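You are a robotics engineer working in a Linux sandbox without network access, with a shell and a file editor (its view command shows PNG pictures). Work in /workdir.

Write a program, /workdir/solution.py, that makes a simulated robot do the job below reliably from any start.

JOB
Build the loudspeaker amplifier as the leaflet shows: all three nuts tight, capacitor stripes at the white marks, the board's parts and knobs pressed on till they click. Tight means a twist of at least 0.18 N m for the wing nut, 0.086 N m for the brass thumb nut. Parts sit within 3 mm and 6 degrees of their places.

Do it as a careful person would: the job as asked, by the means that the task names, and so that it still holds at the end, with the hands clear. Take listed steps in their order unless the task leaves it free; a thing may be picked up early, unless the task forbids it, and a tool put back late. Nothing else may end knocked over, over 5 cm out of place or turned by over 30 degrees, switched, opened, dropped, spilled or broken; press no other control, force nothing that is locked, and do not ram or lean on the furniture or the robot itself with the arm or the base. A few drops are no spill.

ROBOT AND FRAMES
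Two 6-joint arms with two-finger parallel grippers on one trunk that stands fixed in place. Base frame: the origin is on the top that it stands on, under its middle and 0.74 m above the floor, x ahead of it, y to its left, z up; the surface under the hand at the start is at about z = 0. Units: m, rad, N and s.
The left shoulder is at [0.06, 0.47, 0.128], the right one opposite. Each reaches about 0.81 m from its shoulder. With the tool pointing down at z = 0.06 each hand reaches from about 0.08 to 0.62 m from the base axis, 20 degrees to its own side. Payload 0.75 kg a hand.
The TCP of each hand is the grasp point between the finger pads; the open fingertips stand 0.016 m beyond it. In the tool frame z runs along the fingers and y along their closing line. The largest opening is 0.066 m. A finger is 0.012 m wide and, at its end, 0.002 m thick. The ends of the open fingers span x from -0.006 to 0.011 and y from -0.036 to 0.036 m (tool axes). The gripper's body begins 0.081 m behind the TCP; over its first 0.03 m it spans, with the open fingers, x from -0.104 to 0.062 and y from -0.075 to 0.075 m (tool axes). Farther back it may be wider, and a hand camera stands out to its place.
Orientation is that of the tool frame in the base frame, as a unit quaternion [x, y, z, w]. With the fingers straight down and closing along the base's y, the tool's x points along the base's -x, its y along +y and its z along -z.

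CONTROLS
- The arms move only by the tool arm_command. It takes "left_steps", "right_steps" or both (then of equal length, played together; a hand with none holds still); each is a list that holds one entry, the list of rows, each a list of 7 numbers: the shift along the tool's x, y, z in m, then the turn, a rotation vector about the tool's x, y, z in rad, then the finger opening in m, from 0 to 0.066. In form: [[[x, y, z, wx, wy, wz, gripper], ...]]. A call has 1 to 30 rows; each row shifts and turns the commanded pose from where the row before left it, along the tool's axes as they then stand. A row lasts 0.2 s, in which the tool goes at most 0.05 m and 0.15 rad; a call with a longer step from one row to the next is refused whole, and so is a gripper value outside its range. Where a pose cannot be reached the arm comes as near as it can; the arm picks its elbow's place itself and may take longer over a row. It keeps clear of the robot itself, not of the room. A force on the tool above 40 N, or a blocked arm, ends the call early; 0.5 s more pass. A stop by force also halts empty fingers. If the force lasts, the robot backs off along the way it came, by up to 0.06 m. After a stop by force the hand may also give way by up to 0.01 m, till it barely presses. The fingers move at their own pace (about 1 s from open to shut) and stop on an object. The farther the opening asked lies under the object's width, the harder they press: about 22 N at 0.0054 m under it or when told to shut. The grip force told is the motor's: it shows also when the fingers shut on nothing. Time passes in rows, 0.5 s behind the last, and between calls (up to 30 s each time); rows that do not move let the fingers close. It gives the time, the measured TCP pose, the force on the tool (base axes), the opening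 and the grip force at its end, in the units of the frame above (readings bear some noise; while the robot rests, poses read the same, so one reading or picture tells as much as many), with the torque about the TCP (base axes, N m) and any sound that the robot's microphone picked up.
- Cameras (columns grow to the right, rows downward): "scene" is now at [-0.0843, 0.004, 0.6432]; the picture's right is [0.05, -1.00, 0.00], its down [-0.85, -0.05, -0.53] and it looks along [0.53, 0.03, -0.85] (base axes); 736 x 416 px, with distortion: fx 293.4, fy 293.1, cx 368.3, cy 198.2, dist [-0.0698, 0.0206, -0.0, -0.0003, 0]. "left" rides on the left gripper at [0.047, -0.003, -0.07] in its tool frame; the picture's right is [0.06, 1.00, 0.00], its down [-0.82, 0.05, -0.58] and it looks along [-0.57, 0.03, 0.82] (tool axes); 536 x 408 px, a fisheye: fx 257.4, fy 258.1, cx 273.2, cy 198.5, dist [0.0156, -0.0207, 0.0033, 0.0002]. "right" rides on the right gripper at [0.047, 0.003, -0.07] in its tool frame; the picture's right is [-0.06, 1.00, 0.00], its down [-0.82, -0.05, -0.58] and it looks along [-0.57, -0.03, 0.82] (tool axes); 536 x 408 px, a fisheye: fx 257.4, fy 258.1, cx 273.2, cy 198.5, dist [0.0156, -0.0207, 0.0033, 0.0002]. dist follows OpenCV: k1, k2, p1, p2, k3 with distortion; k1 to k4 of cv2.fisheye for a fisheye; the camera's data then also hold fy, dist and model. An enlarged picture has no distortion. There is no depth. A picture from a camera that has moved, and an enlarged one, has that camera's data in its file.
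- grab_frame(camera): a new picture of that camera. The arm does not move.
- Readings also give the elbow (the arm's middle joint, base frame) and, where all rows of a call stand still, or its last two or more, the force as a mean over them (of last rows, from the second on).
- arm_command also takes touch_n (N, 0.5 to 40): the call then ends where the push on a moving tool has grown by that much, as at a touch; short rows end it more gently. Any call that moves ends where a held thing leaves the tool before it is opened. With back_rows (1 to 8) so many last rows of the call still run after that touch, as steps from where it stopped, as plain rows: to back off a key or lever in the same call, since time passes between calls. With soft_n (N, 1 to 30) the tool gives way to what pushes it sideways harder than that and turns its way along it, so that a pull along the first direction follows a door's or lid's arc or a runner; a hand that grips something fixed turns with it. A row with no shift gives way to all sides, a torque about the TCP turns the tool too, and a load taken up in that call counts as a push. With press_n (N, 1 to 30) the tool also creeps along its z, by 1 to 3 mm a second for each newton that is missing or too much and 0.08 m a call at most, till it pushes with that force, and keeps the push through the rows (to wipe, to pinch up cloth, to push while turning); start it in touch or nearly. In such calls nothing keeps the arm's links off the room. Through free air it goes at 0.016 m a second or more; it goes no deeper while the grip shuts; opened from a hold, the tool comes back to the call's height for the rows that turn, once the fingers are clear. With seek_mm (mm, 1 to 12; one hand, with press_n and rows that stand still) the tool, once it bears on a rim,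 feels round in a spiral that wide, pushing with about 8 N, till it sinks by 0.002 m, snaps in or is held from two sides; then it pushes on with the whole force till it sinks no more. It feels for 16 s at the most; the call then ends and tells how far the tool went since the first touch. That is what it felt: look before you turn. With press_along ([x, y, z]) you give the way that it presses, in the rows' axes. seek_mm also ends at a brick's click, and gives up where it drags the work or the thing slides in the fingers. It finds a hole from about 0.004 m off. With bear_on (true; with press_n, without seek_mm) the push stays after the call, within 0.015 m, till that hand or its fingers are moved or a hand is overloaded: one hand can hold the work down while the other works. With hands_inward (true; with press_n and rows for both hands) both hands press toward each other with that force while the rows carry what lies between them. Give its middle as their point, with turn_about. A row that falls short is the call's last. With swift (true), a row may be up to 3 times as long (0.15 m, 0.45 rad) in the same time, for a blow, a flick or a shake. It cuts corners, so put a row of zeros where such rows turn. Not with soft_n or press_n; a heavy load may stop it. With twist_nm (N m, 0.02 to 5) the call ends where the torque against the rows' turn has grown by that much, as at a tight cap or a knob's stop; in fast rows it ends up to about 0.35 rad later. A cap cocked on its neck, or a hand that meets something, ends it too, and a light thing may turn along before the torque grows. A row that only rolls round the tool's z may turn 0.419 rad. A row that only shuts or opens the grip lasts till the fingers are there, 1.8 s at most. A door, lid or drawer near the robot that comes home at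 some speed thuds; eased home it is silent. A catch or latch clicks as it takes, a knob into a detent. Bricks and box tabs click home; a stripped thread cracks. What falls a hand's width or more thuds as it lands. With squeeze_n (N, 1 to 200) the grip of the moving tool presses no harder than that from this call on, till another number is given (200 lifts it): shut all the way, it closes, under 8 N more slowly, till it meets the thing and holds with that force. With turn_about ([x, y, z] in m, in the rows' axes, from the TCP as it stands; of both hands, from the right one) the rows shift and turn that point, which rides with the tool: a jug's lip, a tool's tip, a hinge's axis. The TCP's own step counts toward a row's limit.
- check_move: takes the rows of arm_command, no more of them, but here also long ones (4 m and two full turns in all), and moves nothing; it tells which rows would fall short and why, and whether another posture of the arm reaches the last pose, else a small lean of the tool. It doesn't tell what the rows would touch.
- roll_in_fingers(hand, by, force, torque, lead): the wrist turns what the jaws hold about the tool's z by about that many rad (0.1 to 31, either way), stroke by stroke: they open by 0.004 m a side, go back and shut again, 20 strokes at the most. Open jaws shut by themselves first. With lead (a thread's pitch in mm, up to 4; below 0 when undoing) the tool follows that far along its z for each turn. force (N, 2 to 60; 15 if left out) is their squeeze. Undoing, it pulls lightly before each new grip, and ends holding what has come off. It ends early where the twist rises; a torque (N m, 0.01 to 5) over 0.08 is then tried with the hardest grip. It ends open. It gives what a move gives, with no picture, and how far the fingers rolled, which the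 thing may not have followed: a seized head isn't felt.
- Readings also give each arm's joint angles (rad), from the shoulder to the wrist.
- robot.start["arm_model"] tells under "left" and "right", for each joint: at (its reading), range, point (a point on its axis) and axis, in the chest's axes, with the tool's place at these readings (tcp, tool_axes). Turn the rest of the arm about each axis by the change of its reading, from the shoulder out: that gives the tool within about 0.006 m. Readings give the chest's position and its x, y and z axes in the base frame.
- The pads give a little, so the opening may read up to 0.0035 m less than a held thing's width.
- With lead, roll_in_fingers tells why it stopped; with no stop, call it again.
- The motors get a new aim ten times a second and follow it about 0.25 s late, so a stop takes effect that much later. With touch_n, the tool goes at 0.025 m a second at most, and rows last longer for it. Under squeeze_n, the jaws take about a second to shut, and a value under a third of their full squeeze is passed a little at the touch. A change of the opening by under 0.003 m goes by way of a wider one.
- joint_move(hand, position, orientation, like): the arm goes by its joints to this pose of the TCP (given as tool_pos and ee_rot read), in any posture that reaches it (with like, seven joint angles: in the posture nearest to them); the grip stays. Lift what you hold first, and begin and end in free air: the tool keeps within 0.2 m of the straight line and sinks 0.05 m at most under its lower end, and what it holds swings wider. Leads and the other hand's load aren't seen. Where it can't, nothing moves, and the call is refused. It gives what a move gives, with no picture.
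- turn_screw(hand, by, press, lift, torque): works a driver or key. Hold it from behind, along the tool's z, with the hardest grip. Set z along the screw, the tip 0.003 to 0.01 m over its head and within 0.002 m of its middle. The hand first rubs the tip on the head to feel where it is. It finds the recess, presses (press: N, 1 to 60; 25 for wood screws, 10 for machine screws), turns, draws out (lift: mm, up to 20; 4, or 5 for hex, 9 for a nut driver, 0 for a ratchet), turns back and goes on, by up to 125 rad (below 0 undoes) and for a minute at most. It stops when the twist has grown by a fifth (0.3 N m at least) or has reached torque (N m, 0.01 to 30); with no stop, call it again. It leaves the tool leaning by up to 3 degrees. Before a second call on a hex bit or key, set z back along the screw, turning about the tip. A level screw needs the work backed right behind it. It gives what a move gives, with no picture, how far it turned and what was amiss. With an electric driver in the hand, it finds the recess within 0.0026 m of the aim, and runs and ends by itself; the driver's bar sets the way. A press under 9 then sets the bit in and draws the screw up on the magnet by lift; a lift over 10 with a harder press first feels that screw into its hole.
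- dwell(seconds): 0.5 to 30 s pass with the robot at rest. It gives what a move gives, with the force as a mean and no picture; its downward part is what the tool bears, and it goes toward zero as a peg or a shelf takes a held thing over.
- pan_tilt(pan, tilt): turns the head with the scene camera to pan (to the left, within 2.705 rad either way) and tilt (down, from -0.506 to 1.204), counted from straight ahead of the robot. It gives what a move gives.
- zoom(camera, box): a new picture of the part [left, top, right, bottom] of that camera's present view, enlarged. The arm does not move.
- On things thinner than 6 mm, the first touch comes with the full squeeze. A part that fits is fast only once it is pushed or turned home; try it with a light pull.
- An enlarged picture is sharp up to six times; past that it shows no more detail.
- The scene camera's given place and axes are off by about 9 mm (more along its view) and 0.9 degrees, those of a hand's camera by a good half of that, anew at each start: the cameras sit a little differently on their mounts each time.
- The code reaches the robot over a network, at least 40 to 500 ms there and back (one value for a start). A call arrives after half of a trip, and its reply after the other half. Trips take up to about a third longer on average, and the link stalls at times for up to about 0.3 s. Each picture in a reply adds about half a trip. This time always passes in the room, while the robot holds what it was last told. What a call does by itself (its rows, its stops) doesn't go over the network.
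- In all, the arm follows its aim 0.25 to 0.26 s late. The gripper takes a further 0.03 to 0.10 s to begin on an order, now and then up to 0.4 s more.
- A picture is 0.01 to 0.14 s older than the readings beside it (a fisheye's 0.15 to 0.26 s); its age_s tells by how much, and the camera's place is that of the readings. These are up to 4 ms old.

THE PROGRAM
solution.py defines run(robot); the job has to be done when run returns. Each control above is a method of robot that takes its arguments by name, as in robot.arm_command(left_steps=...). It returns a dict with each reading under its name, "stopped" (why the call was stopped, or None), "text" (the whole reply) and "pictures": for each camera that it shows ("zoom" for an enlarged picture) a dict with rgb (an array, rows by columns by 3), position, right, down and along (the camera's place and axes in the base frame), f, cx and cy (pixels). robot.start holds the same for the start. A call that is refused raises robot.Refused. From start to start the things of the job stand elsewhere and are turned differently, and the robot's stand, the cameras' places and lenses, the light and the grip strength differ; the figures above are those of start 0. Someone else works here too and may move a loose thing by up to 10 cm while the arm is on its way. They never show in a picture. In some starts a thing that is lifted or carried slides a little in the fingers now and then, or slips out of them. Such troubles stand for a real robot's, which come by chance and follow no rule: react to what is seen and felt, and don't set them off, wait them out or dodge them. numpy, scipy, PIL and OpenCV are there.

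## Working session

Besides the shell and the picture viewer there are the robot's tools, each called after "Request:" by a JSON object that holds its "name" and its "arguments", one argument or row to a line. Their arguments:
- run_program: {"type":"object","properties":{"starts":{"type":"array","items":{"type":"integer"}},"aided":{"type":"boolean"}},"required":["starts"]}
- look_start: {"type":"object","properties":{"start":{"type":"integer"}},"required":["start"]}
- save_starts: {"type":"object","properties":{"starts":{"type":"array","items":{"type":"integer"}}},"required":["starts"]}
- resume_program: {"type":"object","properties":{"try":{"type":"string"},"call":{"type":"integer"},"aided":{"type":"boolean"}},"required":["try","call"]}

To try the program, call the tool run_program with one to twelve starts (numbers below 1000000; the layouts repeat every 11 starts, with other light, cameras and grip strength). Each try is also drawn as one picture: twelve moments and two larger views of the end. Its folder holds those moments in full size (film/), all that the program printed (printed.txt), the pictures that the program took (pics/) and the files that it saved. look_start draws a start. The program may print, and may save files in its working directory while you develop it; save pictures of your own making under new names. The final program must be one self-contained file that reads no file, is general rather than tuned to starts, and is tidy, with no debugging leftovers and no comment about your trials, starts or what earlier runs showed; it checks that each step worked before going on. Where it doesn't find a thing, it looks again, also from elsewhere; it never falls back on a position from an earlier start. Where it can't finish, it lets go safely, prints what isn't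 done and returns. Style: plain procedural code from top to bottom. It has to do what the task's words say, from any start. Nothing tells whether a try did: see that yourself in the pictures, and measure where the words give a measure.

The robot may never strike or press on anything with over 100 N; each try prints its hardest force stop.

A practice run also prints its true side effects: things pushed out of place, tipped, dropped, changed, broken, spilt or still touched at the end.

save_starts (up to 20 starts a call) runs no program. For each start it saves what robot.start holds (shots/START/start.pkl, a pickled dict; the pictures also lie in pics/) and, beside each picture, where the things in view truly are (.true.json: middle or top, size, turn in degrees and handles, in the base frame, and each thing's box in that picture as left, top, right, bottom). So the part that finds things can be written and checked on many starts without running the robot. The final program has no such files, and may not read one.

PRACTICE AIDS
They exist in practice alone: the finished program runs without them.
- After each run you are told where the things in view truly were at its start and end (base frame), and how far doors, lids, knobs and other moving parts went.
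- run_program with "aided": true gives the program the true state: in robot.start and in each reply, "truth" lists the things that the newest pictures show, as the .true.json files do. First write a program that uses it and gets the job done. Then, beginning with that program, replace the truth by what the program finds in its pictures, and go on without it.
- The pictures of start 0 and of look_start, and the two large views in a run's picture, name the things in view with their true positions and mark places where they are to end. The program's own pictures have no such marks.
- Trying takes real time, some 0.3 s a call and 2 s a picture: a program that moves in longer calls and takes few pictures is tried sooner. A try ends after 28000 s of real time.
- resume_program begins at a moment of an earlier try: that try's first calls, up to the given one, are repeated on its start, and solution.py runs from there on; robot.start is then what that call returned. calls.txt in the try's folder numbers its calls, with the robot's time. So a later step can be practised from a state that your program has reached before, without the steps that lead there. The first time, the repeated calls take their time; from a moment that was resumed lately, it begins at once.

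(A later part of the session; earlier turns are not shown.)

```bash
cd /workdir && ls && wc -l src/*.py dev/*.py
```

```text
__pycache__
dev
mk.sh
pics
runs
shots
show_truth.py
solution.py
src
start0
    79 src/a_geometry.py
    82 src/b_shapes.py
   122 src/c_parts.py
   236 src/d_vision.py
   253 src/e_survey.py
   163 src/f_arms.py
   139 src/g_clearance.py
   209 src/h_sight.py
   190 src/i_plan.py
   110 src/j_skills.py
    13 dev/a10.py
     7 dev/a2.py
    14 dev/a3.py
    16 dev/a4.py
    16 dev/a5.py
    26 dev/a6.py
    22 dev/a7.py
    13 dev/a8.py
     9 dev/a9.py
    77 dev/base.py
    40 dev/boardpnp.py
    44 dev/c1.py
    44 dev/dbg.py
    24 dev/e2.py
    27 dev/e3.py
    17 dev/e4.py
    10 dev/e5.py
    26 dev/e6.py
    22 dev/e7.py
    10 dev/f1.py
    21 dev/f2.py
    14 dev/f3.py
    27 dev/fake.py
    12 dev/fv.py
    12 dev/g1.py
     6 dev/g2.py
    28 dev/k1.py
    39 dev/k2.py
    17 dev/k3.py
    77 dev/lab.py
    23 dev/load.py
    19 dev/m1.py
    35 dev/m2.py
    31 dev/m3.py
     4 dev/m4.py
    22 dev/m5.py
    33 dev/m6.py
    49 dev/m7.py
    22 dev/m8.py
    10 dev/mont.py
     7 dev/pk.py
     9 dev/r1.py
    22 dev/r2.py
    27 dev/r3.py
     9 dev/s1.py
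     5 dev/s1b.py
     5 dev/s2.py
    11 dev/s3.py
    15 dev/s4.py
     9 dev/s5.py
    21 dev/s6.py
    17 dev/s7.py
     8 dev/s8.py
    11 dev/t1.py
    15 dev/t2.py
    11 dev/t3.py
    11 dev/t4.py
    11 dev/tab.py
    15 dev/u1.py
    19 dev/u2.py
    12 dev/u3.py
    19 dev/u4.py
  2850 total
```

```bash
cd /workdir && cat runs/015_start22/notes.txt && cat runs/015_start22/calls.txt | tail -40 && cat dev/r3.py dev/dbg.py
```

```text
[142 p0 0s] route left 2 2.5
[143 p0 276s] route right 2 2
[145 p1 279s] look wing nut 0.441 1 [ -1.23  -0.14   0.07  16.28 -20.25   9.71]
[147 p1 283s] lower [-2.25  0.51 10.94] [ 0.27 -0.03  0.36]
[148 p1 285s] lower [ 1.36 -0.49  4.79] [-0.13 -0.83 -0.2 ]
[149 p1 286s] lower [-0.48  0.12  0.81] [ 0.08 -0.36  0.27]
[150 p1 288s] lower [-0.15  0.28 -0.68] [ 0.21 -0.58 -0.06]
[150 p1 288s] at grip [ -0.27   0.23  -0.65   3.7  -10.13  -1.11]
[151 p1 289s] shut 30.6 32 [ -0.48   0.14  -1.55   1.81 -10.15  -3.08]
[152 p1 292s] lifted 30.6
[153 p2 292s] in hand wing nut 0.244 513 [ -0.62  -0.34  -0.37  23.52 -17.93 -12.95]
[153 p2 292s] route right 2 2
[155 p3 296s] in hand wing nut 0.198 505 [ 0.22 -0.28  0.8  40.95 46.35 39.83]
[156 p4 296s] seat wing nut 0.809 360 [ 0.41  0.44 -1.04 -1.23  1.77  0.02]
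[158 p4 300s] lower [-2.3   0.73  6.7 ] [0.15 0.47 0.16]
[159 p4 301s] lower [0.21 0.34 4.44] [-0.07 -0.11  0.17]
[160 p4 303s] lower [ 0.54 -0.19 -1.14] [-0.08 -0.26 -0.13]
[160 p4 303s] offered [-0.53  0.19 11.36] [ 0.45 -0.16 -1.14 -1.32 -4.54 -2.35]
[160 p4 303s] CHECKPOINT offered
[161 p5 303s] truth [([0.287, -0.001, 0.063], [0.055, 0.072], 0.0, 0)]
[162 p5 305s] down [-0.69  0.14 11.17]
[163 p6 305s] truth [([0.287, -0.001, 0.063], [0.055, 0.072], 0.0, 0)]
[164 p6 308s]   z 74.9 q6 -0.58 w 30.6 F [-2.1, -4.5, 7.7] T [-0.26, 0.27, 0.01] None []
[164 p6 308s] pressed [-0.68 -0.12 11.17]
[165 p7 308s] truth [([0.287, -0.001, 0.063], [0.055, 0.072], 0.0, 0)]
[166 p7 317s]   z 67.6 q6 2.56 w 47.9 F [-2.7, -6.4, 1.0] T [0.28, -0.07, -0.04] None ['fingers rolled: 3.142', 'strokes: 2']
[167 p8 317s] truth [([0.285, -0.001, 0.058], [0.05, 0.067], -180.0, 0)]
[168 p8 342s]   z 67.2 q6 3.03 w 12.9 F [4.7, 7.9, 4.3] T [-0.34, 0.07, 0.03] the grip shut on nothing ['fingers rolled: 0.0', 'strokes: 1', 'stopped: the grip shut on nothing']
[169 p9 342s] truth [([0.285, -0.002, 0.059], [0.049, 0.069], -141.0, 4)]
[170 p9 371s]   z 64.0 q6 3.03 w 13.0 F [4.5, 10.7, 2.6] T [-0.33, 0.04, 0.25] the arm has no room for the strokes ['fingers rolled: 0.052', 'strokes: 3', 'stopped: the arm has no room for the strokes']
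[171 p10 371s] truth [([0.285, -0.002, 0.059], [0.049, 0.069], -134.0, 4)]
132 255.9 s zoom
133 258.6 s arm_command
134 259.9 s arm_command
135 261.3 s arm_command
136 262.6 s arm_command
137 264.4 s arm_command
138 266.4 s arm_command
139 266.6 s zoom
140 268.1 s arm_command
141 270.4 s arm_command
142 270.6 s zoom
143 275.6 s arm_command
144 278.7 s arm_command
145 279.0 s zoom
146 280.6 s arm_command
147 283.0 s arm_command
148 284.7 s arm_command
149 286.4 s arm_command
150 287.6 s arm_command
151 289.1 s arm_command
152 291.5 s arm_command
153 291.7 s zoom
154 295.8 s arm_command
155 296.1 s zoom
156 296.7 s zoom
157 297.9 s arm_command
158 299.9 s arm_command
159 301.4 s arm_command
160 303.0 s arm_command
161 303.2 s zoom
162 305.3 s arm_command
163 305.5 s zoom
164 307.6 s arm_command
165 307.8 s zoom
166 316.7 s roll_in_fingers
167 316.9 s zoom
168 341.8 s roll_in_fingers
169 342.1 s zoom
170 370.7 s roll_in_fingers
171 370.9 s zoom

def snap(hand, tag, points=None):
    p = hand_picture(hand, points); note_fit(tag, p, [])
    t = [t for t in DBG['truth'] or [] if TN in t['name']]
    note('truth', [(x['centre'], x['foot_top_z'], x['yaw'], x['tilt']) for x in t])
TN = 'wing'
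def say(r, hand):
    t = [l for l in r['text'].split('\n') if not l.startswith(('left', 'right', 'chest', 'head', 'time'))]
    note('  z %.1f q6 %.2f w %.1f' % (tool_pose(hand)[2, 3] * 1000, ARMS[hand]['joints'][5], ARMS[hand]['width'] * 1000), 'F', r[hand + '_ft_force'], 'T', r[hand + '_wrist_torque'], r['stopped'], t)
def run(robot):
    restore(robot, '/workdir/runs/013_start22/state_0142.pkl')
    kind = 'wing nut'
    thing = [t for t in WORLD['things'] if t['kind'] == kind][0]
    move = plan(thing); hand = move['hand']; entry = STEPS[kind][2] * MM
    take(thing, move)
    seat = offer(move)
    pickle.dump((move, seat), open('move.pkl', 'wb'))
    checkpoint('offered')
    near_nut = lambda: moved(seat, [(x, y, z) for x in (-.025, .025) for y in (-.025, .025) for z in (0, .03)])
    snap(hand, 'over', near_nut())
    glide(hand, raised(tool_pose(hand), -0.005), 0.008, 2); note('down', height_over(hand, seat) * 1000)
    snap(hand, 'on', near_nut())
    say(stand(hand, 6, press_n=4), hand); note('pressed', height_over(hand, seat) * 1000)
    snap(hand, 'pressed', near_nut())
    for k in range(3):
        say(call('roll_in_fingers', hand=hand, by=3.14, lead=1.0), hand)
        snap(hand, 'rolled', near_nut())

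# ---- development helpers (never part of the final file)
import pickle, time, os, copy
np.set_printoptions(precision=2, suppress=True, linewidth=200)
DBG = dict(calls=0, pics=0, time=0.0, t0=time.time(), truth=None)
def _txt(a):
    if isinstance(a, (float, np.floating)): return '%.3g' % a
    return str(a)
def note(*a):
    with open('notes.txt', 'a') as f: f.write('[%d p%d %.0fs] ' % (DBG['calls'], DBG['pics'], DBG['time']) + ' '.join(_txt(x) for x in a) + '\n')
def _dump(x):
    with open('log.pkl', 'ab') as f: pickle.dump(x, f)
def note_call(control, arguments, reply):
    DBG['calls'] += 1; DBG['time'] = reply.get('time', DBG['time']); DBG['pics'] += len(reply.get('pictures') or {})
    if reply.get('truth') is not None: DBG['truth'] = reply['truth']
    _dump(dict(what='call', n=DBG['calls'], pic=DBG['pics'], control=control, arguments=arguments,
               reply={k: v for k, v in reply.items() if k != 'pictures' and (k != 'truth' or reply.get('pictures'))},
               tools={h: tool_pose(h) for h in ARMS}))
def _state(full=False):
    arms = {h: {k: v for k, v in a.items() if full or k not in ('lens', 'views')} for h, a in ARMS.items()}
    world = {k: v for k, v in WORLD.items() if k != 'robot' and (full or k not in ('scene lens', 'bench', 'obstacles'))}
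    if full:
        for d, k in [(a, 'lens') for a in arms.values()] + [(world, 'scene lens')]:
            if k in d: d[k] = dict(d[k], rgb=np.zeros(d[k]['rgb'].shape[:2] + (0,), 'u1'))
    return world, arms
def note_picture(tag, picture):
    _dump(dict(what='picture', tag=tag, n=DBG['calls'], pic=DBG['pics'], picture={k: v for k, v in picture.items() if k != 'rgb'}, state=_state()))
def checkpoint(tag=''):
    with open('state_%04d.pkl' % DBG['calls'], 'wb') as f: pickle.dump((_state(True), DBG['calls']), f)
    note('CHECKPOINT', tag)
def restore(robot, path):
    (world, arms), DBG['calls'] = pickle.load(open(path, 'rb'))
    WORLD.update(world, robot=robot); ARMS.update(arms); take_readings(robot.start)
def note_fit(tag, picture, things, others=()):
    im = np.ascontiguousarray(picture['rgb'][:, :, ::-1])
    for i, (s, T) in enumerate(things):
        e = outline(picture, s, T, [t for j, t in enumerate(things) if j != i] + list(others), 6)
        if len(e['spot']) == 0: continue
        off, m = match_edges(picture, e, 2)
        for p, a, b in zip(e['spot'], off, m):
            cv2.circle(im, tuple(int(v) for v in p * 8), 7, (0, 255, 0) if abs(a) < 1 and b > 0.3 else (255, 0, 255), -1, cv2.LINE_AA, 3)
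    cv2.putText(im, '%d %s' % (DBG['calls'], tag), (4, 18), 0, 0.6, (0, 255, 255), 2)
    os.makedirs('fits', exist_ok=True)
    cv2.imwrite('fits/%04d_%s.jpg' % (DBG['calls'], tag.replace(' ', '_')), im)
```

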